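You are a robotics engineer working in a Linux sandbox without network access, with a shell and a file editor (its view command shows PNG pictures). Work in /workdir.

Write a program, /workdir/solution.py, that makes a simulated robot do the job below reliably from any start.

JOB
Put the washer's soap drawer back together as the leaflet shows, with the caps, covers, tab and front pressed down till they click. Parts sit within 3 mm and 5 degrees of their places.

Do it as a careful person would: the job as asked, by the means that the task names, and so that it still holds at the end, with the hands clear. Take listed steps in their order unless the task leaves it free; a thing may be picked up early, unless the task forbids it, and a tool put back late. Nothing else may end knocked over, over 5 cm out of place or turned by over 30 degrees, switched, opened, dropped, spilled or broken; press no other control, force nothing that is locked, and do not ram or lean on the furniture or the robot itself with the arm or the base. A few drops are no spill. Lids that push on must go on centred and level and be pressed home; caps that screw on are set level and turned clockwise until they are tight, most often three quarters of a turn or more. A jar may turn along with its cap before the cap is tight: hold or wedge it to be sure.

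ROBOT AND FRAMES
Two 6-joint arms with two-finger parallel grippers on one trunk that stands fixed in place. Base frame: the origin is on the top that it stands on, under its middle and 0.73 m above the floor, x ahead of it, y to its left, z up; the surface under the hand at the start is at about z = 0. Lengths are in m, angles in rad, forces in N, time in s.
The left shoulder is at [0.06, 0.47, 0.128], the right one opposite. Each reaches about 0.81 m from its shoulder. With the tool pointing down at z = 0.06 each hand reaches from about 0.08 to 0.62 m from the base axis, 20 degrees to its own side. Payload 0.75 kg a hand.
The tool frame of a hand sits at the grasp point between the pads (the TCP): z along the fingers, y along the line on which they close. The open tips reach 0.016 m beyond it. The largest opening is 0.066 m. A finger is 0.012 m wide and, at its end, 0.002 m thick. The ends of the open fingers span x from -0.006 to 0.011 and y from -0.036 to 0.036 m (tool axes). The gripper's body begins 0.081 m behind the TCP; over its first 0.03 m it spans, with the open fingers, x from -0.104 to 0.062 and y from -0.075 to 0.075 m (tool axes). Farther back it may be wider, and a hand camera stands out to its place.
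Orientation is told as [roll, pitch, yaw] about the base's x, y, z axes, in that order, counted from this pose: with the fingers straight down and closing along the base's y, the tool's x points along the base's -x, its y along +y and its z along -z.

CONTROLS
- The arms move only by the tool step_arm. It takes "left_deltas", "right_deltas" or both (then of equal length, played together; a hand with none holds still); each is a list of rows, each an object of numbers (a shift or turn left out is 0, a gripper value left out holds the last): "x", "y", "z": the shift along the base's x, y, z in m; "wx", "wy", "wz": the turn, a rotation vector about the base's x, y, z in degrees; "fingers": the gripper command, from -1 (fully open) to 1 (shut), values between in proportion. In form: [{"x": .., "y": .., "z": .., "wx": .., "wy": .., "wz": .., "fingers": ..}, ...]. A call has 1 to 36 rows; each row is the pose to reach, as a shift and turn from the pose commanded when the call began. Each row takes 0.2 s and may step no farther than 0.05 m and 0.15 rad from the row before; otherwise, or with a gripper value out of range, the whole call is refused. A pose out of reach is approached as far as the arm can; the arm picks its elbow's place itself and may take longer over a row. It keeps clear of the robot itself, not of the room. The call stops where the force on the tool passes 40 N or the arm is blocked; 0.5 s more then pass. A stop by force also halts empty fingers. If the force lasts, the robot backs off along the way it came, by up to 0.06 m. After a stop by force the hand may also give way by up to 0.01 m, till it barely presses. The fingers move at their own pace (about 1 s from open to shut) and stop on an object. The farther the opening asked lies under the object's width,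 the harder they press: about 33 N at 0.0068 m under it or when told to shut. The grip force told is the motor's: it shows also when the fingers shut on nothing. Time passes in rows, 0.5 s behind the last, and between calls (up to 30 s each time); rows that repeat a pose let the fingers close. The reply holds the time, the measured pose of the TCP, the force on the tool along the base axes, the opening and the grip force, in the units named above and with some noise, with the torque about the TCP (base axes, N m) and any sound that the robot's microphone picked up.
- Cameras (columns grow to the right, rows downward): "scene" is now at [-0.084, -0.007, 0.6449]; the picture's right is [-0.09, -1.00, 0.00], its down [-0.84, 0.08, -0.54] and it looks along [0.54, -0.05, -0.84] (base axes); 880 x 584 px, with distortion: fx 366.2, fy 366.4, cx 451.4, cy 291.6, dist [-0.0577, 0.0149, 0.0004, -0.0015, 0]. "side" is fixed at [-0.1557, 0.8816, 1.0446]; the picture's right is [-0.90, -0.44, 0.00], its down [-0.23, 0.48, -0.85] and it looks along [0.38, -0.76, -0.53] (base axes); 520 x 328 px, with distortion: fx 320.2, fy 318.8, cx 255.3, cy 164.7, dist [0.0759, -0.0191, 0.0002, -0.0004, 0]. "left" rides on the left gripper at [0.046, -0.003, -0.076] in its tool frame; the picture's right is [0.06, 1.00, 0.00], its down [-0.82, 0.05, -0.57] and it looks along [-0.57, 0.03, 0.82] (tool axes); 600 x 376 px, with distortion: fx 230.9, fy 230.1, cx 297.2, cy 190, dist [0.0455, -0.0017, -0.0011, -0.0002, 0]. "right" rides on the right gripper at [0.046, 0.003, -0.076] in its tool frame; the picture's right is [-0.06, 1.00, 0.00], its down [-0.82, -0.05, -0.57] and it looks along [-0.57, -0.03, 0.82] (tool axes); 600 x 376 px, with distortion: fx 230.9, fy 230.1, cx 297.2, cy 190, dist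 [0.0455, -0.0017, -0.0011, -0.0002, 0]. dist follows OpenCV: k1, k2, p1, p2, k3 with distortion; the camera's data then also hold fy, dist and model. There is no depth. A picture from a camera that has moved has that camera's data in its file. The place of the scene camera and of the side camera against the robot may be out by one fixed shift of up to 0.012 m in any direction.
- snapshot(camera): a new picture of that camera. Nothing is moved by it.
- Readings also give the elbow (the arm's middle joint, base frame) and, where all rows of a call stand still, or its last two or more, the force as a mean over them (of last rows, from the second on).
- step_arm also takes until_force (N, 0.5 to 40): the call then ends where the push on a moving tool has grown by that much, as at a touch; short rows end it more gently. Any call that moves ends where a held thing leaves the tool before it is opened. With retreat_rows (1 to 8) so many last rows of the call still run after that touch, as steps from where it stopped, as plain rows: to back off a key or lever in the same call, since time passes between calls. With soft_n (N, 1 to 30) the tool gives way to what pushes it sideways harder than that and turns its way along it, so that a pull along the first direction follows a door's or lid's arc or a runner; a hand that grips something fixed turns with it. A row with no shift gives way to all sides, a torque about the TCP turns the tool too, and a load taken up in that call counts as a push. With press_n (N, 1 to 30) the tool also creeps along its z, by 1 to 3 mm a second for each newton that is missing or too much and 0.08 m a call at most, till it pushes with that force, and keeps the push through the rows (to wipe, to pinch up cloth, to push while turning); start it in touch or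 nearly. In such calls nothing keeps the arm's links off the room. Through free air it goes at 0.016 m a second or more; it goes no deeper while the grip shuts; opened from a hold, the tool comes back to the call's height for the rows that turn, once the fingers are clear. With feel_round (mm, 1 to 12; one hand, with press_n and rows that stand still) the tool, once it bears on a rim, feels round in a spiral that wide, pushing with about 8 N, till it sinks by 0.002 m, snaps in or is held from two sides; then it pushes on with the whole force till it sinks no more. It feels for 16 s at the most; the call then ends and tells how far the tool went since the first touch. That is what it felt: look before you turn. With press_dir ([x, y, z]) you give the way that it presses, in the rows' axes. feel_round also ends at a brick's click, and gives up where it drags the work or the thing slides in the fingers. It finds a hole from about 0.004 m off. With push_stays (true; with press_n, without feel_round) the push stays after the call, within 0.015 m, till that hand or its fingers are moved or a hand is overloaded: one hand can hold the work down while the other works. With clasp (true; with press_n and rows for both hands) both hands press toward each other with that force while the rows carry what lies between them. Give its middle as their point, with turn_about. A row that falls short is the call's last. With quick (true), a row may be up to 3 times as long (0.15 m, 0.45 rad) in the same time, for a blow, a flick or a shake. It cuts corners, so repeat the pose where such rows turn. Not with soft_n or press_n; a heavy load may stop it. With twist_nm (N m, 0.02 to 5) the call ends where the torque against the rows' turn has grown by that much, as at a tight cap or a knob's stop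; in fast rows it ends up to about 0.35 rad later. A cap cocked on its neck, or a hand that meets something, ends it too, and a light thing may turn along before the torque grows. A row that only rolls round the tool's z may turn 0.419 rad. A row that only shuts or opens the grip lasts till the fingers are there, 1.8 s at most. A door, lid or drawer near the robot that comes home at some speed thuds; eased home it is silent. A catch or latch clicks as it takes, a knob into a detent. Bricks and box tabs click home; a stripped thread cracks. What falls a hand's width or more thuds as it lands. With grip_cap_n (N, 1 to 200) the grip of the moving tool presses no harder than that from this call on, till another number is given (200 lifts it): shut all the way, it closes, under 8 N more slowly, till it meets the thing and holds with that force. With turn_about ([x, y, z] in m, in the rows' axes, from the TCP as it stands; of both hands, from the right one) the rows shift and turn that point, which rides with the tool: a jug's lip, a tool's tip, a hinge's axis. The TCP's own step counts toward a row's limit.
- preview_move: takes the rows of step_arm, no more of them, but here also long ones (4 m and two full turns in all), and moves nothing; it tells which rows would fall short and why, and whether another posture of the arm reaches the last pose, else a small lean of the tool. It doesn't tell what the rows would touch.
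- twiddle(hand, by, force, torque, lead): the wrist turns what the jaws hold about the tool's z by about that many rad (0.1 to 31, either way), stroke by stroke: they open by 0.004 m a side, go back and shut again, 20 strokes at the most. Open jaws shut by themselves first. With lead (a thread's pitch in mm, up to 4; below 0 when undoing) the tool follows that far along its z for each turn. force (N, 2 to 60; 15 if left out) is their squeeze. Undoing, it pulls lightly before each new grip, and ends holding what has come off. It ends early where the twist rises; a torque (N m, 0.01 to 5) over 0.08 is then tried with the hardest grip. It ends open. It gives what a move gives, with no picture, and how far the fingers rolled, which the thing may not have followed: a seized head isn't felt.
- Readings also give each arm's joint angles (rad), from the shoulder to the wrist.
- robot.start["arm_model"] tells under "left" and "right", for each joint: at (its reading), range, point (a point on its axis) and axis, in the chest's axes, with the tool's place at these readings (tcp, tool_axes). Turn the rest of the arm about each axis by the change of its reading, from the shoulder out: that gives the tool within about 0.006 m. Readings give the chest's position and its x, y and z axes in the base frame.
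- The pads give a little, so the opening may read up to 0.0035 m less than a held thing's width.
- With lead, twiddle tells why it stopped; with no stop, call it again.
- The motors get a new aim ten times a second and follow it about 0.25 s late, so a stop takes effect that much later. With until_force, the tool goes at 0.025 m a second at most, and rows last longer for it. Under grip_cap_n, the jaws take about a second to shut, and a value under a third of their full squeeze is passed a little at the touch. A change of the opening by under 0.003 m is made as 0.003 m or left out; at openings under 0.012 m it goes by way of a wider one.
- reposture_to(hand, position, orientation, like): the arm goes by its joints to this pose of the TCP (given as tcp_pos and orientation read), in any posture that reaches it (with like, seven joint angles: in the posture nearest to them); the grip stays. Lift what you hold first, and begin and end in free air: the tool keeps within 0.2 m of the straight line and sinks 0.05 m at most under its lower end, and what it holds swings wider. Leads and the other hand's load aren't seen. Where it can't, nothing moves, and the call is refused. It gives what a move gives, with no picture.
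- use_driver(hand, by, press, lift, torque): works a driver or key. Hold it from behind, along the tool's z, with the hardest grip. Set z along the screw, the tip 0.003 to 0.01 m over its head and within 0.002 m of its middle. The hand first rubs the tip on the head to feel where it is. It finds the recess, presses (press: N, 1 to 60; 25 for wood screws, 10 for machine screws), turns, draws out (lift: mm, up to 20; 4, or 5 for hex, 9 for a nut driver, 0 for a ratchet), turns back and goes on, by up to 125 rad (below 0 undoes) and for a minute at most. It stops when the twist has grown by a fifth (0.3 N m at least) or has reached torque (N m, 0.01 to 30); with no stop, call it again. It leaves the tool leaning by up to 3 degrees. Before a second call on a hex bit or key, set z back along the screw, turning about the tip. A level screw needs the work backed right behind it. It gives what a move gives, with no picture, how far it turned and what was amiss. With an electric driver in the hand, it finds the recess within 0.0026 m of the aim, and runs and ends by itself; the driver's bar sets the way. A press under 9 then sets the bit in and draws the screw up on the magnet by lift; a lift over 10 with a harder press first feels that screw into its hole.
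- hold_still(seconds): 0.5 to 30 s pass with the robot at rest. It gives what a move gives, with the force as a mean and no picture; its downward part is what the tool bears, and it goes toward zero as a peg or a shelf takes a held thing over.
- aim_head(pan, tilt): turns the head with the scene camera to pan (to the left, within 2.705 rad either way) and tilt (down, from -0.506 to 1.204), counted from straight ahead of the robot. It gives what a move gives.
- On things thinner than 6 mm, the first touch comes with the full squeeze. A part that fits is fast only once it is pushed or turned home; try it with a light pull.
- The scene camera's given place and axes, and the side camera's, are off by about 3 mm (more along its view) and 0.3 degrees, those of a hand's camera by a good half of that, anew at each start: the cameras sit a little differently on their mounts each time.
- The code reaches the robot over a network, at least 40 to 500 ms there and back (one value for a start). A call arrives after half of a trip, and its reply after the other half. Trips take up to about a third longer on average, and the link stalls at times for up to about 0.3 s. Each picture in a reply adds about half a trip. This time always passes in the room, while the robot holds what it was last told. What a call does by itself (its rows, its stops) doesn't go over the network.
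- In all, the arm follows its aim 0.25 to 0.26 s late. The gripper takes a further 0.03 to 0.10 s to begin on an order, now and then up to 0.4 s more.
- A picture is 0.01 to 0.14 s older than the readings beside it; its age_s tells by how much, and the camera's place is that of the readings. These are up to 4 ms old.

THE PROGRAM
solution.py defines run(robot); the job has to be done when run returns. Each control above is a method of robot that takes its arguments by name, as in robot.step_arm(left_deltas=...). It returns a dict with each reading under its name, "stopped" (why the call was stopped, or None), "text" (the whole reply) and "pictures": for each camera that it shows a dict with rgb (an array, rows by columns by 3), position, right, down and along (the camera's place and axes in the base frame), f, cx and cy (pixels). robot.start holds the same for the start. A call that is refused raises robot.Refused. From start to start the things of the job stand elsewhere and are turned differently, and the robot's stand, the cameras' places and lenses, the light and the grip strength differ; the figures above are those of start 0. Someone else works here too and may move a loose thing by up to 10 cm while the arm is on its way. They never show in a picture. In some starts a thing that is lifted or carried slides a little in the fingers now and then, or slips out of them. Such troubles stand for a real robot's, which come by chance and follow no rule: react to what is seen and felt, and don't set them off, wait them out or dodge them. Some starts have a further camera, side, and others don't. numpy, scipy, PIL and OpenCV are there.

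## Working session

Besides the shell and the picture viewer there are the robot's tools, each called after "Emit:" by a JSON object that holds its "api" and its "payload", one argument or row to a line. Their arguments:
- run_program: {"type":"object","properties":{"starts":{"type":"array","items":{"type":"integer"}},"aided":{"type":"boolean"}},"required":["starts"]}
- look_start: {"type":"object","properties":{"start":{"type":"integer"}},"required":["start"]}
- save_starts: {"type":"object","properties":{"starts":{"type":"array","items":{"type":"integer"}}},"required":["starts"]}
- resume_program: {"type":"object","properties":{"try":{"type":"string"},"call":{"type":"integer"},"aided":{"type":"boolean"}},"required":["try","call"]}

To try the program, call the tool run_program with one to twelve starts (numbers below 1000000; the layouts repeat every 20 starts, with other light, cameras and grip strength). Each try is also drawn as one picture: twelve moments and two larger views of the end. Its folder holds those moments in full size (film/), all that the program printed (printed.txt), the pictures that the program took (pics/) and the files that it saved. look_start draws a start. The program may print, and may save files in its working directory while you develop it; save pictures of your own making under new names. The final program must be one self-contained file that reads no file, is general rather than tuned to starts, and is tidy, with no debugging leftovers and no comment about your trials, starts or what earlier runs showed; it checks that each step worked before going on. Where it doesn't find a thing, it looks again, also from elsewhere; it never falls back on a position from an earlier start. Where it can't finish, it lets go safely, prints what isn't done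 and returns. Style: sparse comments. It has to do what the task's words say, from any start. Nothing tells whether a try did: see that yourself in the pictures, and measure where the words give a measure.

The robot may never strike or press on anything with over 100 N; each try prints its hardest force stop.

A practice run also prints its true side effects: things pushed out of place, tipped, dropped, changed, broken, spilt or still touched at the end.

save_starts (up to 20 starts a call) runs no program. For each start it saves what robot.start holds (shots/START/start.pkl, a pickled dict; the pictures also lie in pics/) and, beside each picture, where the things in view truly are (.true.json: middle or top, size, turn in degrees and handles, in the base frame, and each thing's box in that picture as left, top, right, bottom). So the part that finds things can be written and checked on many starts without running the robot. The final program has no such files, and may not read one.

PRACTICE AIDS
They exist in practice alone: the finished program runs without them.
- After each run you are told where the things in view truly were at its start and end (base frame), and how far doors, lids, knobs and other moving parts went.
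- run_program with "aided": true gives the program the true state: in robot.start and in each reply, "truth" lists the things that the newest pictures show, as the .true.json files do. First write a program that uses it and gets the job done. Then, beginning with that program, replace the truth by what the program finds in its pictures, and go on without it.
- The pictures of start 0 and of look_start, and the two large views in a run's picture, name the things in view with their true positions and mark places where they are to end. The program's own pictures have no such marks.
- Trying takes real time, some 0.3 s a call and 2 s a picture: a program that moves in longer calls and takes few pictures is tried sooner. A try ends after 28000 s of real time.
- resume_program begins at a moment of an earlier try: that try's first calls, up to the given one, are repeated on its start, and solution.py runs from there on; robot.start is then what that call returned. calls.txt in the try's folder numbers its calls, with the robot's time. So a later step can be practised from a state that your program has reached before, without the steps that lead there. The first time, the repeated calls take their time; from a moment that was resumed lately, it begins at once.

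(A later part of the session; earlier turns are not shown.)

```bash
cd /workdir; cat dev/src/5_*.py dev/src/6_*.py
```

```text
# ---------------------------------------------------------------- arms

JOINTS = [0, 1, 3, 4, 5, 6]
DOWN = np.diag([-1.0, 1, -1])
OPEN = 0.066
REACH = 0.584  # from shoulder to wrist
LINK, MAST = 0.045, 0.055  # radii
PLAY = np.array([5, 10, 7, 3, 3, 5]) * 0.001  # how far friction lets each joint trail its aim
STIFFNESS = np.array([250, 250, 250, 80, 80, 80])  # N m per rad
TOUCH = 8  # N; friction alone reads less
PAD = np.array([2.5, 0, 11.5]) * MM
TIP = np.array([2.5, 0, 15.5]) * MM
# A finger's cross-sections: x from and to, y from and to (beyond half the opening), at z.
BLADE = np.array([(-3, 8, 0, 2.5, 15.5), (-13, 22, 4, 19.5, -42)]) * MM
ROOT = np.array([(-13, 24, 5, 42, -54), (-15, 24, 5, 42, -70)]) * MM
BODY = np.array([(-104, 62, -75, 75, -81), (-104, 62, -75, 75, -111)]) * MM
LENS = np.array([(36, 62, -13, 13, -70), (36, 62, -13, 13, -81)]) * MM


def tapered(sections, levels, across):
    """Points on the solid between two cross-sections."""
    return np.array([(x, y, z) for x0, x1, y0, y1, z in np.linspace(*sections, levels)
                     for x in np.linspace(x0, x1, across[0]) for y in np.linspace(y0, y1, across[1])])


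FINGER_POINTS = tapered(BLADE, 13, (3, 2)), tapered(ROOT, 2, (2, 3))
BODY_POINTS = tapered(BODY, 2, (6, 6)), tapered(LENS, 2, (2, 2))


def hand_solids(width):
    fingers = [(P + width / 2 * Y) * (1, side, 1) for side in (1, -1) for P in FINGER_POINTS]
    return fingers + list(BODY_POINTS)


HAND = np.vstack(hand_solids(OPEN))


def lean(T):
    return np.arccos(np.clip(-T[..., 2, 2], -1, 1))


def pointing(p, yaw, tilt=0.0):
    """A tool pose whose fingers lean out toward yaw."""
    return pose(p, turn(yaw * Z) @ turn(-tilt * Y) @ DOWN)


class Arm:
    """Moves a hand to true poses, allowing for its readings' errors and for the play that friction leaves."""

    def __init__(self, robot, name, side):
        self.robot, self.name, self.side = robot, name, side
        start, model = robot.start, robot.start["arm_model"][name]
        chest = np.array(start["chest position"])
        self.at, self.limits = np.array(model["at"])[JOINTS], np.array(model["range"])[JOINTS]
        self.axes, self.pivots = unit(np.array(model["axis"], float)[JOINTS]), np.array(model["point"])[JOINTS] + chest
        u, _, vt = np.linalg.svd(np.array(model["tool_axes"]).T)
        self.home = pose(np.array(model["tcp"]) + chest, u @ vt)
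        self.shoulder = self.pivots[1]
        self.errors, self.span = np.zeros(18), None  # of the joints, of the camera's mount, and the tool's sway
        self.read(start)
        self.command = self.forward(self.q)[0]
        self.mount = inv(self.command) @ camera_pose(start["pictures"][name])
        self.seen_at, self.balance, self.held = self.q, None, None
        self.stopped = self.clicked = self.slipped = False
        self.sag, self.lead = np.array([0, 4, -10, -3, 2, 4]) * 0.001, np.zeros(6)
        self.rest = pointing((0.33, side * 0.47, 0.19), 0)

    def read(self, reply):
        R = Rotation.from_euler("xyz", reply[f"{self.name}_orientation"]).as_matrix() @ DOWN
        self.q = self.inverse(pose(reply[f"{self.name}_tcp_pos"], R), np.array(reply[f"{self.name}_joint angles"])[JOINTS])
        self.width = reply[f"{self.name}_gripper_width"]
        self.force = np.array(reply[f"{self.name}_contact_force"])

    def forward(self, q):
        """The tool's pose, its Jacobian and the joints' places."""
        T, axes, pivots = np.eye(4), [], []
        for axis, pivot, angle in zip(self.axes, self.pivots, q - self.at):
            axes.append(T[:3, :3] @ axis)
            pivots.append(apply(T, pivot))
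            R = turn(axis * angle)
            T = T @ pose(pivot - R @ pivot, R)
        T, axes, pivots = T @ self.home, np.array(axes), np.array(pivots)
        return T, np.vstack([np.cross(axes, T[:3, 3] - pivots).T, axes.T]), pivots

    def inverse(self, T, q):
        for _ in range(30):
            F, J, _ = self.forward(q)
            miss = np.r_[T[:3, 3] - F[:3, 3], turn_of(T[:3, :3] @ F[:3, :3].T)]
            step = np.linalg.solve(J.T @ J + 1e-7 * np.eye(6), J.T @ miss)
            q = q + step / max(1, abs(step).max() / 0.5)
            if abs(step).max() < 1e-3:
                break
        return q

    def tool(self):
        return self.forward(self.q + self.errors[:6])[0] @ twist(self.errors[12:])

    place = tool

    def camera(self):
        return self.tool() @ self.mount @ twist(self.errors[6:12])

    def joints_for(self, T, near):
        return self.inverse(T @ inv(twist(self.errors[12:])), near + self.errors[:6]) - self.errors[:6]

    def outstretch(self, T):
        """From the shoulder to the wrist."""
        return T[..., :3, 3] - 0.2 * T[..., :3, 2] - self.shoulder

    def stretch(self, T):
        return norm(self.outstretch(T))

    def heading(self, T):
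        """The tool's yaw, counted the way round that its wrist can turn, and the direction that the arm points in."""
        out = self.outstretch(T)
        ahead = np.arctan2(out[..., 1], out[..., 0])
        return ahead + (yaw_of(T[..., :3, :3] @ DOWN) - ahead + np.pi) % (2 * np.pi) - np.pi, ahead

    def between(self, A, B, shares):
        """Poses on the way from A to B, drawn in where they would be out of reach."""
        a, b, poses = self.heading(A)[0], self.heading(B)[0], []
        for s in shares:
            R = righting(-Z, A[:3, 2] * (1 - s) + B[:3, 2] * s) @ turn((a + (b - a) * s) * Z) @ DOWN
            T = pose(A[:3, 3] * (1 - s) + B[:3, 3] * s, R)
            out = self.outstretch(T)
            excess = norm(out[:2]) - np.sqrt(max(0.59 ** 2 - out[2] ** 2, 0))
            poses.append(shifted(T, -max(excess, 0) * unit(out * (1, 1, 0))))
        return poses

    def links(self, T):
        """Points along the wrist and forearm with the tool at T."""
        out = self.outstretch(T)
        elbow = out / 2 + unit(np.cross(np.cross(out, Z), out)) * np.sqrt(max(0.303 ** 2 - out @ out / 4, 0))
        return self.shoulder + np.vstack([out + np.outer((0.08, 0.04), T[:3, 2]), np.linspace(out, elbow, 8)])

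    def spheres(self, T):
        """Middles and radii of balls round the hand and the links."""
        hand, links = apply(T, HAND[::2]), self.links(T)
        return np.vstack([hand, links]), np.r_[np.full(len(hand), 0.008), np.full(len(links), LINK)]

    def clears_mast(self, T):
        middles, radii = self.spheres(T)
        return (norm(middles[:, :2]) - radii).min() > MAST

    def can_reach(self, T):
        yaw, ahead = self.heading(T)
        if not (0.22 < self.stretch(T) < REACH and abs(yaw - ahead) < 2.8 and self.clears_mast(T)):
            return False
        q = self.at
        for step in self.between(self.home, T, (0.25, 0.5, 0.75, 1)):
            q = self.joints_for(step, q)
        return bool(np.all((q > self.limits[:, 0] + 0.12) & (q < self.limits[:, 1] - 0.12))) and q[4] > 0.25

    def send(self, commands, width=None):
        """Plays commanded poses, in as many calls as they need."""
        poses = [self.command]
        for T in commands:
            A = poses[-1]
            d, w = T[:3, 3] - A[:3, 3], turn_of(T[:3, :3] @ A[:3, :3].T)
            n = int(max(norm(d) / 0.048, norm(w) / 0.145)) + 1
            poses += [pose(A[:3, 3] + d * k / n, turn(w * k / n) @ A[:3, :3]) for k in range(1, n + 1)]
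        grip = {} if width is None else {"fingers": float(np.clip(1 - 2 * width / OPEN, -1, 1))}
        for first in range(1, len(poses), 36):
            batch, A = poses[first:first + 36], self.command
            steps = [np.r_[T[:3, 3] - A[:3, 3], turn_of(T[:3, :3] @ A[:3, :3].T) / DEG].round(7).tolist() for T in batch]
            rows = [dict(zip(("x", "y", "z", "wx", "wy", "wz"), step), **grip) for step in steps]
            reply = self.robot.step_arm(**{f"{self.name}_deltas": rows})
            self.read(reply)
            text, self.command = reply["text"], batch[-1]
            for sound in re.findall("snap|click|pop", "".join(re.findall("heard:.*", text))):
                self.clicked = sound != "pop"
            self.slipped |= "left the tool" in text
            self.stopped = bool(reply["stopped"] or re.search("out of reach|leant on", text))
            if reply["stopped"]:
                self.command = self.forward(self.q)[0]
            elif "out of reach" in text:
                self.command = self.forward(self.q + self.sag + self.lead * PLAY)[0]
            if self.stopped:
                break

    def follow(self, poses, width=None):
        """Leads each joint by its play through the poses, and learns how far the joints sag."""
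        q, commands = self.q, []
        for T in poses:
            last, q = q, self.joints_for(T, q)
            self.lead = np.clip(self.lead + (q - last) / 0.003, -1, 1)
            commands.append(self.forward(q + self.sag + self.lead * PLAY)[0])
        self.send(commands + commands[-1:], width)
        self.check_free()
        self.sag += 0.4 * np.clip(q - self.q, -0.01, 0.01)

    def check_free(self):
        if self.stopped or self.force[2] > TOUCH or norm(self.force) > 2 * TOUCH:
            raise Trouble(f"the {self.name} hand was stopped on its way")

    def line(self, A, B, step=0.04):
        turning = abs(self.heading(B)[0] - self.heading(A)[0]) + angle_between(A[:3, 2], B[:3, 2])
        n = int(1.25 * max(norm(B[:3, 3] - A[:3, 3]) / step, turning / 0.125) + 1.9)
        s = np.linspace(0, 1, n + 1)[1:]
        return self.between(A, B, s - 0.25 * np.sin(2 * np.pi * s) / (2 * np.pi) * (1 + 2 * (step < 0.02)))

    def move(self, T, width=None, step=0.04):
        self.follow(self.line(self.tool(), T, step), width)

    def slide(self, d, step=0.008):
        """Shifts the command without turning it, which disturbs the joints least."""
        n = int(norm(d) / step) + 1
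        self.send([shifted(self.command, d * min(k / n, 1)) for k in range(1, n + 2)])

    def settle(self, T, tolerance, point=PAD, way=None):
        """Brings a point of the tool to where the pose T has it, always arriving from the same side and along way."""
        way = T[:3, 2] if way is None else way
        side = np.cross(Z, T[:3, 3] - self.shoulder)
        side *= 0.016 * np.copysign(1, side @ way if abs(side @ way) > 0.05 else self.lead[0])
        for gain in (1, 1, 0.8, 0.6, 0.5, 0.5, 0.5):
            now = self.tool()
            miss, askew = apply(T, point) - apply(now, point), turn_of(T[:3, :3] @ now[:3, :3].T)
            if norm(miss - 0.65 * way * (miss @ way)) < tolerance and norm(askew) < 0.008 + 8 * tolerance:
                return
            askew *= gain * (norm(askew) > 0.007)
            aim = pose(self.command[:3, 3] + gain * miss - np.cross(askew, now[:3, :3] @ point), turn(askew) @ self.command[:3, :3])
            run_up = zip((1, 1, 0.6, 0.25, 0, 0, 0, 0), (1, 1, 0.75, 0.5, 0.3, 0.1, 0, 0))
            self.send([shifted(aim, -a * side - b * 0.010 * way) for a, b in run_up])
            self.check_free()

    def draw_back(self, d):
        """Shifts the hand, as far as it is within reach."""
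        T = self.tool()
        self.slide(self.between(T, shifted(T, d), [1])[0][:3, 3] - T[:3, 3], 0.012)

    def lower(self, length, force):
        """Goes down until it has gone the length, bears with the force or hears a click."""
        top, sent, gone = self.tool()[2, 3], 0, 0
        while gone < length and self.force[2] < force and sent - gone < 0.025 and not self.clicked:
            step = 0.01 if sent and self.force[2] < 2.5 and length - gone > 0.016 else 0.005
            self.slide(-step * Z, 0.004)
            sent, gone = sent + step, top - self.tool()[2, 3]
            if self.stopped:
                break

    def press(self, most):
        """Bears straight down ever harder, until it hears a click."""
        start, q = self.command, self.inverse(self.command, self.q)
        per_newton = -self.forward(self.q)[1][2] / STIFFNESS
        for force in range(4, 60, 4):
            if self.clicked or self.force[2] > most:
                break
            self.send([self.forward(q + force * per_newton)[0]] * 3)
            if self.stopped:
                return
        self.send([start] * 3)

    def ease(self):
        if self.force[2] > 3:
            self.slide((self.force[2] - 2) / 1500 * Z)

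    def set_fingers(self, width):
        self.send([self.command] * (int(abs(width - self.width) / OPEN * 5) + 2), width)


# ---------------------------------------------------------------- the filter

SWAY = variances(0.35, 0.1)
GOOD = 0.68  # the share of its edges that a thing must show


class Head:
    name = "scene"

    def __init__(self):
        self.errors, self.span, self.balance, self.given = np.zeros(6), None, None, None

    def camera(self):
        return self.given @ twist(self.errors)


class World:
    """A Kalman filter over the errors of the arms and cameras and the poses of all things."""

    def __init__(self, robot):
        self.robot, self.head = robot, Head()
        self.arms = [Arm(robot, "left", 1), Arm(robot, "right", -1)]
        self.tub, self.leaflet, self.parts = make_things()
        self.things = [self.tub, self.leaflet] + self.parts
        arm = block_diag(np.diag([0.025, 0.02, 0.02, 0.05, 0.05, 0.06]) ** 2, variances(1.5, 0.2), SWAY)
        blocks = [arm, arm, variances(7, 0.35)] + [np.eye(6)] * len(self.things)
        self.P, first = block_diag(*blocks), 0
        for item, block in zip(self.arms + [self.head] + self.things, blocks):
            item.span, first = slice(first, first + len(block)), first + len(block)

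    def other(self, arm):
        return self.arms[arm is self.arms[0]]

    def around(self, thing):
        """The other things whose places are known, except those that sit in it."""
        return [t for t in self.things if t.T is not None and t is not thing and not (t.home and thing in (self.tub, t.host))]

    def screens(self, thing):
        return [(t.shape, t.place()) for t in self.around(thing)]

    def rows(self, item, first=0):
        return np.eye(len(self.P))[item.span][first:first + 6]

    def tool_rows(self, arm):
        """How the tool's pose, in its own axes, depends on the state."""
        T, J, _ = arm.forward(arm.q + arm.errors[:6])
        return block_diag(T[:3, :3].T, T[:3, :3].T) @ J @ self.rows(arm) + self.rows(arm, 12)

    def camera_rows(self, eye):
        if eye is self.head:
            return self.rows(eye)
        return adjoint(inv(eye.mount)) @ self.tool_rows(eye) + self.rows(eye, 6)

    def pose_rows(self, item):
        if item in self.arms:
            return self.tool_rows(item)
        return self.rows(item) + (adjoint(inv(item.T)) @ self.pose_rows(item.holder) if item.holder else 0)

    def loosen(self, thing, shift, angle):
        """Adds doubt to a thing's pose, in mm and degrees along and about the base's axes."""
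        self.P[thing.span, thing.span] += self.doubt(thing, thing.place(), shift, angle)

    @staticmethod
    def doubt(thing, T, shift, angle):
        cov = spread(T, apply(T, thing.shape.centre), shift, angle)
        if thing.round:
            cov[5], cov[:, 5] = 0, 0
        return cov + variances(0.001, 0.001)

    def reset(self, thing, T, shift, angle, holder=None):
        thing.T, thing.holder = T, holder
        self.P[thing.span], self.P[:, thing.span] = 0, 0
        self.loosen(thing, shift, angle)

    def rename(self, thing, T):
        """Swaps a thing's pose for T, which looks alike."""
        F, change = np.eye(len(self.P)), inv(thing.place()) @ T
        F[thing.span, thing.span] = adjoint(inv(change))
        self.P, thing.T = F @ self.P @ F.T, thing.T @ change

    def rebase(self, thing, holder):
        """Hands a thing's pose over to a hand, or back to the base frame."""
        T, rows = thing.place(), self.pose_rows(thing)
        if holder:
            T = inv(holder.place()) @ T
            rows = rows - adjoint(inv(T)) @ self.pose_rows(holder)
        F = np.eye(len(self.P))
        F[thing.span] = rows
        self.P, thing.T, thing.holder = F @ self.P @ F.T, T, holder
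        for arm in self.arms:
            arm.held = next((t for t in self.parts if t.holder is arm), None)

    def forget(self, thing):
        if thing.T is not None:
            self.rebase(thing, None)
            thing.last_seen, thing.T, thing.inspected = thing.middle(), None, False

    def accept(self, thing):
        """Notes that a part is home, where it hides some of its hosts."""
        thing.home, host, at = True, thing.host, thing.seat[:3, 3]
        while host:
            host.looks = host.looks.with_solid(thing.shape, at)
            host, at = host.host, at + host.seat[:3, 3]

    def snap(self, eye):
        picture = self.robot.snapshot(camera=eye.name)["pictures"][eye.name]
        if eye is self.head:
            eye.given = camera_pose(picture)
        else:
            eye.q = eye.inverse(camera_pose(picture) @ inv(eye.mount), eye.q)
        for arm in self.arms:
            keep, sway = np.exp(-norm(arm.q - arm.seen_at) / 0.6), slice(arm.span.stop - 6, arm.span.stop)
            arm.errors[12:] *= keep
            self.P[sway] *= keep
            self.P[:, sway] *= keep
            self.P[sway, sway] += (1 - keep ** 2) * SWAY
            arm.seen_at = arm.q
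        view = View(picture, eye.camera(), 1.0 if eye.balance is None else eye.balance)
        for arm in self.arms:
            for solid in hand_solids(arm.width)[:4 if arm is eye else None]:
                view.cover(apply(arm.tool(), solid))
        return view

    def balance(self, eye, view):
        """Takes a camera's colour cast from the tub's grey."""
        inside = np.random.default_rng(0).uniform((-0.1, -0.09, 0.058), (0.11, 0.09, 0.058), (600, 3))
        uv = view.pixels(apply(self.tub.T, inside))
        colours = view.image[view.index(uv[view.sees(uv)])]
        colours = colours[(colours.max(1) < 245) & (colours.min(1) > 50)]
        if len(colours) > 100:
            eye.balance = np.median(colours.mean(1, keepdims=True) / colours, axis=0)

    def expect(self, eye, thing):
        """How a thing's pose against the camera depends on the state, and its covariance."""
        C = inv(eye.camera()) @ thing.place()
        H = self.pose_rows(thing) - adjoint(inv(C)) @ self.camera_rows(eye)
        blur = 0.0008 * norm(apply(C, thing.shape.centre))
        noise = self.doubt(thing, thing.place(), blur / MM, 2 * blur / max(thing.shape.size) / DEG)
        return H, H @ self.P @ H.T + noise

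    def track(self, eye, view, thing):
        """Fits a thing where it should be, or near there if it has shifted, and learns from that."""
        view.T, T, others = eye.camera(), thing.place(), self.screens(thing)
        H, S = self.expect(eye, thing)
        found, jumped = fit(view, thing.looks, T, S, others), False
        if thing.holder is None or thing.holder in self.arms:
            jump = self.doubt(thing, T, *((3, 7) if thing.holder else ((5, 5, 1), (1, 1, 4))))
            wide = fit(view, thing.looks, T, S + jump, others)
            if wide.support > 1.1 * found.support + 1:
                found, jumped = wide, True
        tub = thing is self.tub
        if found.share < (0.55 if tub and not jumped else GOOD) or found.count < (120 if tub else 12):
            return False
        if jumped:
            S = S + jump
            self.P[thing.span, thing.span] += jump
        gain = np.linalg.solve(S, H @ self.P).T
        change = gain @ twist_of(inv(T) @ found.T)
        self.P -= gain @ (S - found.cov) @ gain.T
        self.P = (self.P + self.P.T) / 2
        for item in self.arms + [self.head]:
            item.errors += change[item.span]
        for arm in self.arms:
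            joints = slice(arm.span.start, arm.span.start + 6)
            self.P[joints, joints] += np.eye(6) * (0.05 * norm(change[joints])) ** 2
        for item in self.things:
            if item.T is not None:
                item.T = item.T @ twist(change[item.span])
        view.T = eye.camera()
        if tub and eye.balance is None:
            self.balance(eye, view)
        return True

    def look(self, eye, things):
        """Takes a picture and gives those of the things that it shows."""
        view = self.snap(eye)
        return [thing for thing in things if thing.T is not None and self.track(eye, view, thing)]

    def find(self, eye, view, thing, within=None):
        """Searches a view for a thing, however it lies; within a distance of its last place, or all over the table."""
        view.T, near, shape, others = eye.camera(), thing.middle(), thing.looks, self.screens(thing)
        rivals = [t for t in self.around(thing) if not shape.hue or shape.hue == t.shape.hue or t is self.leaflet]

        def allowed(P):
            ok = (P[:, 0] > 0.04) & (P[:, 0] < 0.72) & (abs(P[:, 1]) < 0.6) & (norm((P - near)[:, :2]) < (within or 9))
            for rival in rivals:
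                Q = apply(inv(rival.place()), P) - rival.shape.centre
                if rival is self.leaflet:
                    Q[:, 0] = np.minimum(Q[:, 0], 0)
                ok &= (abs(Q) - rival.shape.size / 2).max(1) > 0.004
            return ok

        def over_tub(P):
            return allowed(P) & (abs(apply(inv(self.tub.T), P))[:, :2] < (0.13, 0.11)).all(1)

        rests = sorted([*thing.stands, *thing.lies], key=lambda R: -R[2, 2])
        rounds = [(rests[:1], 0.005, allowed), (rests[1:], 0.005, allowed)] + [(rests, 0.062, over_tub)] * bool(thing.host)
        best = Fit(None)
        for turns, level, where in rounds:
            for T in search(view, shape, turns, level, where):
                doubt = self.doubt(thing, T, 4, (6, 6, 5) if T[2, 2] < 0.99 or level > 0.01 else (2, 2, 5))
                found = fit(view, shape, T, doubt, others)
                found.score = max(found.score, 0) * found.share ** 3
                if found.score > best.score and allowed(apply(found.T, [shape.centre]))[0]:
                    best = found
            if best.share > 0.85 and (eye is self.head or turns is not rounds[0][0]) and (len(turns) > 1 or not thing.round):
                break
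        if best.share < GOOD:
            return False
        if thing is self.tub:
            foot = view.on_plane(view.pixels(apply(best.T, 0.05 * Z)), 0.05)[0] * (1, 1, 0)
            self.reset(thing, pose(foot, turn(yaw_of(best.T) * Z)), (20, 20, 0.3), (0.05, 0.05, 3))
        else:
            self.reset(thing, best.T, (8, 8, 4), (3, 3, 5))
        thing.inspected, thing.top_known = eye is not self.head, not thing.round
        self.track(eye, view, thing)
        return True

    def check_top(self, view, cap):
        """Tells a cap's shut end from its open one, if the view shows either well."""
        T, radius, height = cap.place(), cap.shape.rods[0, 2], cap.shape.rods[0, 4]
        eye, a = apply(inv(T), view.T[:3, 3]), np.linspace(0, 2 * np.pi, 24, endpoint=False)
        end = height * Z * (eye[2] > height / 2)
        rings = np.array([0.15, 0.35, 0.72])[:, None, None] * radius * np.c_[np.cos(a), np.sin(a), 0 * a]
        uv = view.pixels(apply(T, end + rings))
        if abs(unit(eye - end)[2]) > 0.6 and view.sees(uv).all():
            shade = view.sample(uv).mean(2)
            hollow = shade[:2].mean() < 0.85 * np.median(shade[2])
            if hollow == end.any():
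                self.rename(cap, T @ pose(height * Z, turn(np.pi * Y)))
            cap.top_known = True

    def clearance(self, P, *but):
        """The least distance of points from the things that stand about, if it is small."""
        least = 0.06
        for thing in self.things:
            if thing.T is not None and thing.holder not in self.arms and thing not in but:
                Q = apply(inv(thing.place()), P)
                Q = Q[(abs(Q - thing.shape.centre) - thing.shape.size / 2).max(1) < least]
                least = min(least, thing.shape.distance(Q).min()) if len(Q) else least
        return least

    def arm_gap(self, arm, T, other_T=None):
        other = self.other(arm)
        (a, ra), (b, rb) = arm.spheres(T), other.spheres(other.tool() if other_T is None else other_T)
        return (norm(a[:, None] - b) - ra[:, None] - rb).min()
```

```bash
cd /workdir; cat dev/src/7_*.py dev/src/8_*.py
```

```text
# ---------------------------------------------------------------- plans

GAP = 0.006  # between a finger and the thing that it is about to grip
SPARE = [(0.17, -0.015), (0.17, -0.09), (0.17, 0.06), (0.15, -0.16), (0.15, 0.13), (0.13, -0.23), (0.13, 0.2)]


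def ways_to_hold(thing):
    """The thing's poses in the tool's frame, with their widths and costs."""
    ways = []
    for (point, axis, width, cost), side, tilt in itertools.product(thing.grips, (1, -1)[thing.round:], range(-176, 180, 8)):
        y = side * axis
        z = turn(tilt * DEG * y) @ -Z
        R = np.c_[np.cross(y, z), y, z]
        for shallow in (0, 0.003):
            tool = backed(pose(point - R @ PAD, R), shallow)
            if thing.shape.distance(apply(tool, np.vstack(hand_solids(width + 0.004)))).min() > 0.001:
                ways.append((inv(tool), width, cost + shallow / 0.002))
    return ways


class Move:
    """An arm takes a thing at pose start, holds it at pose hold in its tool frame, and brings it to goal."""

    def __init__(self, arm, hold, width, start, goal, seats):
        self.arm, self.hold, self.width, self.start, self.goal, self.seats = arm, hold, width, start, goal, seats


class Planner:
    def __init__(self, world):
        self.world, self.holds, self.misses = world, {}, []

    @staticmethod
    def strain(arm, T):
        """How awkward tool poses are."""
        (yaw, ahead), stretch = arm.heading(T), arm.stretch(T)
        cost = (lean(T) / (20 * DEG)) ** 2 + 0.4 * ((yaw - ahead) / (90 * DEG)) ** 2 + 0.4 * (stretch > 0.57)
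        return np.where((lean(T) < 62 * DEG) & (0.22 < stretch) & (stretch < REACH) & (abs(yaw - ahead) < 2.8), cost, np.inf)

    def fits(self, arm, T, width, floor, rise, thing, margin=0.0015):
        """Whether the arm has room with its tool at T and on its way there, and can rise from there."""
        hand = np.vstack(hand_solids(width))
        if apply(T, hand)[:, 2].min() < floor + margin or arm.stretch(shifted(T, rise * Z)) > REACH:
            return False
        if any(self.world.clearance(apply(backed(T, back), hand), thing) < margin for back in (0, 0.015, 0.03)):
            return False
        return self.world.clearance(arm.links(T), thing) > LINK and arm.can_reach(T) and arm.can_reach(shifted(T, rise * Z))

    def spare_places(self, thing, R):
        """Free places for a thing turned by R on the table before the tub."""
        for spot in SPARE:
            T = pose((*spot, 0) - R @ thing.shape.centre, R)
            T = shifted(T, -thing.lowest(T) * Z)
            P = apply(T, thing.shape.points[::3])
            if self.world.clearance(P, thing) > 0.02 and norm(P[:, :2]).min() > 0.085:
                yield T

    def plan(self, thing):
        """The first of the easiest moves that bring a thing to its seat, if need be by way of rests on the table."""
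        arms, held = self.world.arms, thing.holder
        if thing not in self.holds:
            self.holds[thing] = ways_to_hold(thing)
        holds = ([(thing.T, held.width + 0.001, 0)] if held else []) + self.holds[thing]
        turns = [turn(yaw * DEG * Z) @ R for R in thing.stands for yaw in range(0, 45 if thing.round and R[2, 2] > 0.9 else 360, 45)]
        rests = [T for R in turns for T in itertools.islice(self.spare_places(thing, R), 2)]
        stances = np.array([thing.spun(T) for T in [thing.place()] + rests + [thing.goal()]])
        tools = stances[:, None] @ np.array([inv(hold[0]) for hold in holds])[:, None]
        cost = np.stack([self.strain(arm, tools) for arm in arms], 1)  # by stance, arm, hold and spin
        checked, last = np.zeros(cost.shape, bool), len(stances) - 1
        for miss in self.misses:
            cost[0] += 3 * (abs(tools[0] - miss) * (1, 1, 1, 15) < 0.3).all((-2, -1))
        if held:
            cost[0], checked[0] = np.inf, True
            cost[0, arms.index(held), 0, 0] = 0
        ends = np.arange(last + 1) == last if thing.top_known else np.r_[False, stances[1:-1, 0, 2, 2] > 0.9, False]

        def holds_up(n, a, h, s):
            if not checked[n, a, h, s]:
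                T, checked[n, a, h, s] = stances[n, s], True
                rise = max(thing.travel + 0.012, 0.08 - T[2, 3]) if n == last else 0.04
                margin = -0.001 if held and h == 0 else 0.0015
                if not self.fits(arms[a], tools[n, h, s], min(holds[h][1] + 2 * GAP, OPEN), thing.lowest(T), rise, thing, margin):
                    cost[n, a, h, s] = np.inf
            return np.isfinite(cost[n, a, h, s])

        while True:
            path = cheapest_path(cost, np.array([hold[2] for hold in holds]) + 1.5, ends)
            if not path:
                raise Trouble(f"no hand can bring the {thing.name} from where it is to its place")
            if all([holds_up(*grasp) for grasp in path]):
                (_, a, h, s), (n, _, _, t) = path[:2]
                return Move(arms[a], *holds[h][:2], stances[0, s], stances[n, t], n == last)

    def viewpoints(self, arm, point, distances, cost):
        """Tool poses from which the hand's camera looks at a point, best first; cost rates yaw, tilt and distance."""
        options = itertools.product(np.arange(-180, 180, 15) * DEG, np.arange(0, 50, 12) * DEG, distances)
        for yaw, tilt, distance in sorted(options, key=lambda option: cost(*option)):
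            T = pointing((0, 0, 0), yaw, tilt)
            T = shifted(T, point - apply(T, arm.mount[:3, 3] + distance * turn(-19 * DEG * Y) @ Z))
            if arm.stretch(T) < 0.575 and apply(T, HAND)[:, 2].min() > 0.06 and self.room(arm, T, HAND) > 0.025:
                if arm.can_reach(T):
                    yield T

    def over(self, arm, point, distance, yaw=0.0, tilt=0.0):
        return next(self.viewpoints(arm, point, distance + np.array([0, 0.03, 0.06, 0.1]),
                                    lambda y, t, d: 1 - np.cos(y - yaw) + 3 * (t - tilt) ** 2 + 6 * d), None)

    def beside(self, arm, point, worker_poses):
        """The way to a view across that of the working hand."""
        across = self.world.other(arm).heading(worker_poses[0])[0]
        views = self.viewpoints(arm, point, (0.15, 0.175, 0.2, 0.23, 0.27),
                                lambda y, t, d: 2 * np.cos(y - across) ** 2 + 4 * (t - 0.6) ** 2 + 12 * d)
        views = (T for T in views if all(self.world.arm_gap(arm, T, other) > 0.022 for other in worker_poses))
        return next(filter(None, (self.route(arm, T, OPEN) for T in itertools.islice(views, 25))), None)

    def fingertip(self, thing):
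        """The arm and tool pose that put shut fingers on a part's button from above."""
        options = []
        for arm, yaw, tilt in itertools.product(self.world.arms, range(-180, 180, 15), (0, 8, 16, 24)):
            T = pointing((0, 0, 0), yaw * DEG, tilt * DEG)
            T = shifted(T, apply(thing.place(), thing.button) - apply(T, TIP))
            options.append((self.strain(arm, T) + tilt / 8, len(options), arm, T))
        for _, _, arm, T in sorted(options):
            if self.fits(arm, shifted(T, 0.003 * Z), 0, 0, 0.025, thing):
                return arm, T
        raise Trouble("no hand has room to press")

    def room(self, arm, T, load):
        """How far the arm and the points load of its tool keep from all things, and above the mats."""
        P = apply(T, load)
        return min(self.world.clearance(P), P[:, 2].min() - 0.018, self.world.clearance(arm.links(T)) - LINK + 0.015)

    def route(self, arm, B, width):
        """Poses that lead to B, rising as far as is needed to clear all things; None if there is no such way."""
        A, load = arm.tool(), np.vstack(hand_solids(width))
        if arm.held:
            load = np.vstack([load, apply(arm.held.T, arm.held.shape.points[::5])])
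        gap = min(0.015, self.world.arm_gap(arm, A) - 0.005)
        low, high = sorted((A[2, 3], B[2, 3]))
        least = 0.125 if not arm.held and norm(A[:2, 3] - B[:2, 3]) > 0.06 else 0
        for top in np.r_[max(low, least), np.arange(max(high, least), 0.36, 0.015)]:
            up, over = (shifted(T, max(top - T[2, 3], 0) * Z) for T in (A, B))
            n = int(norm(A[:3, 3] - B[:3, 3]) / 0.012 + abs(arm.heading(A)[0] - arm.heading(B)[0]) / 0.12) + 3
            if all(self.room(arm, T, load) > 0.012 for T in arm.between(up, over, np.linspace(0, 1, n))):
                legs = [(P, Q) for P, Q in ((A, up), (up, over), (over, B)) if abs(P - Q).max() > 1e-6]
                poses = [T for P, Q in legs for T in arm.line(P, Q, 0.025 if Q is B and P[2, 3] > B[2, 3] else 0.04)]
                return poses + [B] * (not poses) if all(self.world.arm_gap(arm, T) > gap for T in poses) else None


def cheapest_path(cost, hold_cost, ends):
    """The grasps (stance, arm, hold, spin), taking and leaving in turn, that lead from stance 0 to one of the ends."""
    least, to_go = cost.min(3), np.where(ends, 0, np.inf)
    for _ in range(5):
        arriving = least + to_go[:, None, None]
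        arriving[0] = np.inf
        leaving = 0.5 * least + hold_cost + arriving.min(0)
        to_go = np.where(ends, 0, leaving.min((1, 2)))
    path, here = [], 0
    while np.isfinite(to_go[0]) and not ends[here]:
        a, h = np.unravel_index(leaving[here].argmin(), leaving[here].shape)
        there = arriving[:, a, h].argmin()
        path += [(n, a, h, cost[n, a, h].argmin()) for n in (here, there)]
        here = there
    return path


# ---------------------------------------------------------------- the job

class Job:
    def __init__(self, robot):
        self.robot, self.world = robot, World(robot)
        self.planner, self.arms, self.tub = Planner(self.world), self.world.arms, self.world.tub
        self.mishaps, self.gaze = (Trouble, robot.Refused), None

    def travel(self, arm, T, width=None):
        other, span = self.world.other(arm), max(width or 0, arm.width)
        poses = self.planner.route(arm, T, span)
        if not poses and not other.held and T is not arm.rest:
            self.park(other)
            poses = self.planner.route(arm, T, span)
        if not poses:
            raise Trouble(f"the {arm.name} hand finds no way")
        arm.follow(poses, width)

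    def park(self, *arms):
        away = [arm for arm in arms if norm(arm.tool()[:3, 3] - arm.rest[:3, 3]) > 0.03]
        for arm in sorted(away, key=lambda a: not self.planner.route(a, a.rest, a.width)):
            self.travel(arm, arm.rest)

    def head_views(self):
        for gaze in ((-0.1, 0.95), (0.35, 1.05), (-0.55, 1.05)):
            if gaze != self.gaze:
                self.gaze = gaze
                self.robot.aim_head(pan=gaze[0], tilt=gaze[1])
            yield self.world.snap(self.world.head)

    def overview(self):
        """Looks from the head where the tub and the loose things are now."""
        world, head = self.world, self.world.head
        self.park(*self.arms)
        for view in self.head_views():
            if self.tub.T is not None and world.track(head, view, self.tub) or world.find(head, view, self.tub):
                break
        else:
            raise Trouble("the tub is not in sight")
        loose = sorted((t for t in world.things[1:] if not t.holder), key=lambda t: (t is not world.leaflet, not t.shape.hue))
        lost = [t for t in loose if t.T is None or not world.track(head, view, t)]
        for thing in lost:
            world.forget(thing)
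        for thing in lost:
            world.find(head, view, thing)

    def survey(self):
        """Finds all things, then learns each arm's errors from views of the tub."""
        for arm in self.arms:
            arm.move(arm.rest, OPEN)
        self.overview()
        for arm in self.arms:
            for yaw, tilt in ((50, 12), (0, 12), (85, 36)):
                T = self.planner.over(arm, apply(self.tub.T, (-0.03, 0, 0.05)), 0.2, -arm.side * yaw * DEG, tilt * DEG)
                if T is not None:
                    self.travel(arm, T)
                    if not self.world.look(arm, [self.tub]):
                        self.overview()
            self.park(arm)

    def inspect(self, thing, spot, yaw=0, distance=0.16):
        """Searches for a thing with a hand's camera above a spot."""
        world = self.world
        for arm in sorted(self.arms, key=lambda a: norm(spot - a.shoulder)):
            T = self.planner.over(arm, spot, distance, arm.side * yaw * DEG)
            if T is not None:
                self.travel(arm, T, OPEN)
                view, thing.last_seen = world.snap(arm), spot
                world.track(arm, view, self.tub)
                world.forget(thing)
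                return world.find(arm, view, thing, distance)
        return False

    def locate(self, thing):
        """Finds how a thing lies: near its last place, else from the head, else with the hands all over the table."""
        world = self.world
        if any(self.inspect(thing, thing.middle(), yaw) for yaw in (0, -80)):
            return
        self.overview()
        for view in self.head_views():
            if world.find(world.head, view, thing) and self.inspect(thing, thing.middle()):
                return
        for x, y in itertools.product((0.42, 0.2), (-0.35, -0.1, 0.15)):
            if self.inspect(thing, np.array([x, y, 0]), 0, 0.24) and self.inspect(thing, thing.middle()):
                return
        raise Trouble(f"the {thing.name} is not in sight")

    def approach(self, thing):
        """Plans a move and brings its hand before the thing, until the hand's camera bears the plan out."""
        world = self.world
        for _ in range(5):
            if not thing.inspected:
                self.locate(thing)
            move = self.planner.plan(thing)
            arm, before = move.arm, backed(move.start @ inv(move.hold), 0.055)
            world.rename(thing, move.start)
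            self.travel(arm, arm.between(before, before, [1])[0], OPEN)
            view, settled = world.snap(arm), thing.top_known
            if not world.track(arm, view, thing):
                world.forget(thing)
                self.overview()
                continue
            if not settled:
                world.check_top(view, thing)
            if thing.is_near(thing.place(), move.start, 12, 10) and settled == thing.top_known:
                world.rename(thing, thing.spun_like(thing.place(), move.start))
                return move
        raise Trouble(f"the {thing.name} could not be made out")

    def pick(self, thing, move):
        world, arm = self.world, move.arm
        before = backed(thing.place() @ inv(move.hold), 0.024)
        self.planner.misses.append(thing.place() @ inv(move.hold))
        arm.move(before, move.width + 2 * GAP, 0.02)
        arm.settle(before, 0.0015)
        if not world.look(arm, [thing]):
            raise Trouble(f"the {thing.name} is gone")
        grasp = thing.place() @ inv(move.hold)
        if norm(backed(grasp, 0.024)[:3, 3] - arm.tool()[:3, 3]) > 0.003:
            arm.settle(backed(grasp, 0.024), 0.0015)
        arm.slide(apply(grasp, PAD) - apply(arm.tool(), PAD))
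        arm.check_free()
        arm.settle(grasp, 0.0014)
        arm.set_fingers(0)
        if not -0.0045 < arm.width - move.width < 0.003:
            raise Trouble(f"the hand missed the {thing.name}")
        self.planner.misses.pop()
        world.rebase(thing, arm)
        world.loosen(thing, 0.7, 1.5)
        arm.slipped = arm.clicked = False
        arm.slide(0.04 * Z)

    def check_hold(self, thing):
        """Looks how a thing sits in the fingers, as it may have slid."""
        arm = thing.holder
        if arm.slipped or arm.width < 0.005:
            raise Trouble(f"the {thing.name} has slipped out")
        view = self.world.snap(arm)
        for _ in range(3):
            if self.world.track(arm, view, thing):
                return True
            self.world.loosen(thing, 3, 8)
        return False

    def let_go(self, thing):
        arm = thing.holder
        self.world.rebase(thing, None)
        self.world.loosen(thing, 1, 2)
        arm.ease()
        arm.set_fingers(min(arm.width + 2 * GAP, OPEN))
        arm.draw_back(-0.045 * arm.tool()[:3, 2])

    def set_down(self, thing, goal):
        world, arm = self.world, thing.holder
        self.travel(arm, shifted(goal @ inv(thing.T), 0.03 * Z))
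        self.check_hold(thing)
        arm.move(shifted(goal @ inv(thing.T), 0.01 * Z), step=0.015)
        arm.lower(thing.lowest(thing.place()) + 0.01, 4)
        self.let_go(thing)
        T = pose(thing.T[:3, 3], righting(thing.T[:3, :3] @ goal[2, :3], Z) @ thing.T[:3, :3])
        world.reset(thing, shifted(T, -thing.lowest(T) * Z), (2, 2, 0.3), (0.3, 0.3, 3))

    def put_away(self, thing):
        """Lays a thing on the table just as it is held."""
        self.set_down(thing, next(self.planner.spare_places(thing, thing.place()[:3, :3]), thing.place()))
        self.world.forget(thing)

    def line_up(self, thing, move):
        """Looks at a held part and the tub with both hands' cameras."""
        world, arm = self.world, move.arm
        world.loosen(self.tub, (0.2, 0.2, 0), (0, 0, 0.1))
        things = list(dict.fromkeys([self.tub, thing.host, thing]))
        seen = [t for eye in (world.other(arm), arm) for t in world.look(eye, things)]
        if self.tub not in seen:
            self.back_off()
            self.overview()
            raise Trouble("the tub had been moved")
        if thing not in seen or not thing.is_near(thing.T, move.hold, 4, 7):
            raise Trouble(f"the {thing.name} has slid in the fingers")

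    def insert(self, thing, move):
        """Lines a held part up over its seat, lowers it and presses it home."""
        world, arm, watcher = self.world, move.arm, self.world.other(move.arm)
        spin = thing.spun_like(np.eye(4), inv(thing.goal()) @ move.goal)

        def tool_at(height):
            return thing.goal() @ pose(height * Z) @ spin @ inv(thing.T)

        def height():
            return (inv(thing.goal()) @ thing.place())[2, 3]

        near, foot = thing.travel + 0.007, thing.T[:3, 3]
        self.travel(arm, tool_at(max(near + 0.005, 0.07 - thing.goal()[2, 3])))
        way = self.planner.beside(watcher, apply(thing.goal(), (near + 0.01) * Z), (arm.tool(), tool_at(0)))
        if way:
            watcher.follow(way, OPEN)
        self.line_up(thing, move)
        for _ in range(3):
            aim = tool_at(near)
            arm.settle(aim, 0.0012, foot, -Z)
            self.line_up(thing, move)
            if norm(apply(aim, foot) - apply(tool_at(near), foot)) < 0.0015:
                break
        arm.settle(tool_at(thing.travel + 0.003), 0.0005, foot, -Z)
        arm.clicked = False
        arm.lower(height() + 0.005, 7)
        if thing.button is not None and height() < 0.5 * thing.travel:
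            arm.lower(height() - 0.002, 12)
        if abs(height()) > 0.004 and not arm.clicked:
            raise Trouble(f"the {thing.name} did not go in")
        if thing.button is not None:
            arm.press(33)
        self.let_go(thing)
        world.reset(thing, thing.seat @ spin, (0.7, 0.7, 0.4), (0.3, 0.3, 0.8), thing.host)
        self.confirm(thing, arm)

    def press(self, thing):
        """Presses a part down with shut fingers, and tells whether it clicked."""
        arm, T = self.planner.fingertip(thing)
        self.travel(arm, shifted(T, 0.02 * Z), 0)
        arm.settle(shifted(T, 0.005 * Z), 0.001, TIP, -Z)
        arm.clicked = False
        arm.lower(0.012, 7)
        arm.press(35)
        arm.draw_back(0.04 * Z)
        return arm.clicked

    def confirm(self, thing, arm):
        """Checks that a part has clicked, or is seen to sit in its place."""
        world = self.world
        if thing.button is not None:
            home = arm.clicked or self.press(thing)
        else:
            seen = [t for eye in (world.other(arm), arm) for t in world.look(eye, [self.tub, thing])]
            home = thing in seen and thing.is_near(thing.place(), thing.goal(), 3, 5)
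        if not home:
            raise Trouble(f"the {thing.name} does not sit right")
        world.accept(thing)

    def back_off(self):
        """Frees the hands after a mishap."""
        for arm in self.arms:
            if arm.held and (arm.slipped or arm.width < 0.005):
                self.world.forget(arm.held)
            T, hand = arm.tool(), np.vstack(hand_solids(arm.width))
            if arm.held:
                arm.draw_back(max(0.085 - arm.held.lowest(arm.held.place()), 0.005) * Z)
            elif self.planner.room(arm, T, hand) < 0.012:
                if arm.width > 0.003:
                    arm.set_fingers(min(arm.width + GAP, OPEN))
                arm.draw_back(-0.05 * T[:3, 2])

    def carry(self, thing):
        """Takes a held thing one move nearer to its place."""
        if not self.check_hold(thing):
            return self.put_away(thing)
        try:
            move = self.planner.plan(thing)
        except Trouble:
            return self.put_away(thing)
        if move.seats:
            self.insert(thing, move)
        else:
            self.set_down(thing, move.goal)

    def fit_part(self, thing):
        self.planner.misses, failure = [], Trouble(f"the {thing.name} could not be brought to its place")
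        for attempt in range(14):
            try:
                if not attempt:
                    self.overview()
                if thing.holder not in self.arms:
                    self.pick(thing, self.approach(thing))
                self.carry(thing)
                if thing.home:
                    return
            except self.mishaps as mishap:
                failure = mishap
                self.back_off()
                if thing.holder not in self.arms:
                    self.world.forget(thing)
        raise failure

    def finish(self):
        """Lets go of everything and takes the hands clear."""
        for _ in range(3):
            try:
                for arm in self.arms:
                    if arm.held:
                        self.put_away(arm.held)
                return self.park(*self.arms)
            except self.mishaps:
                self.back_off()

    def run(self):
        try:
            self.survey()
            for thing in self.world.parts:
                self.fit_part(thing)
        except self.mishaps as mishap:
            print(f"Stopped: {mishap}.")
        self.finish()
        undone = [thing.name for thing in self.world.parts if not thing.home]
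        print(f"Not fitted: {', '.join(undone)}." if undone else "The soap drawer is together.")


def run(robot):
    Job(robot).run()
```

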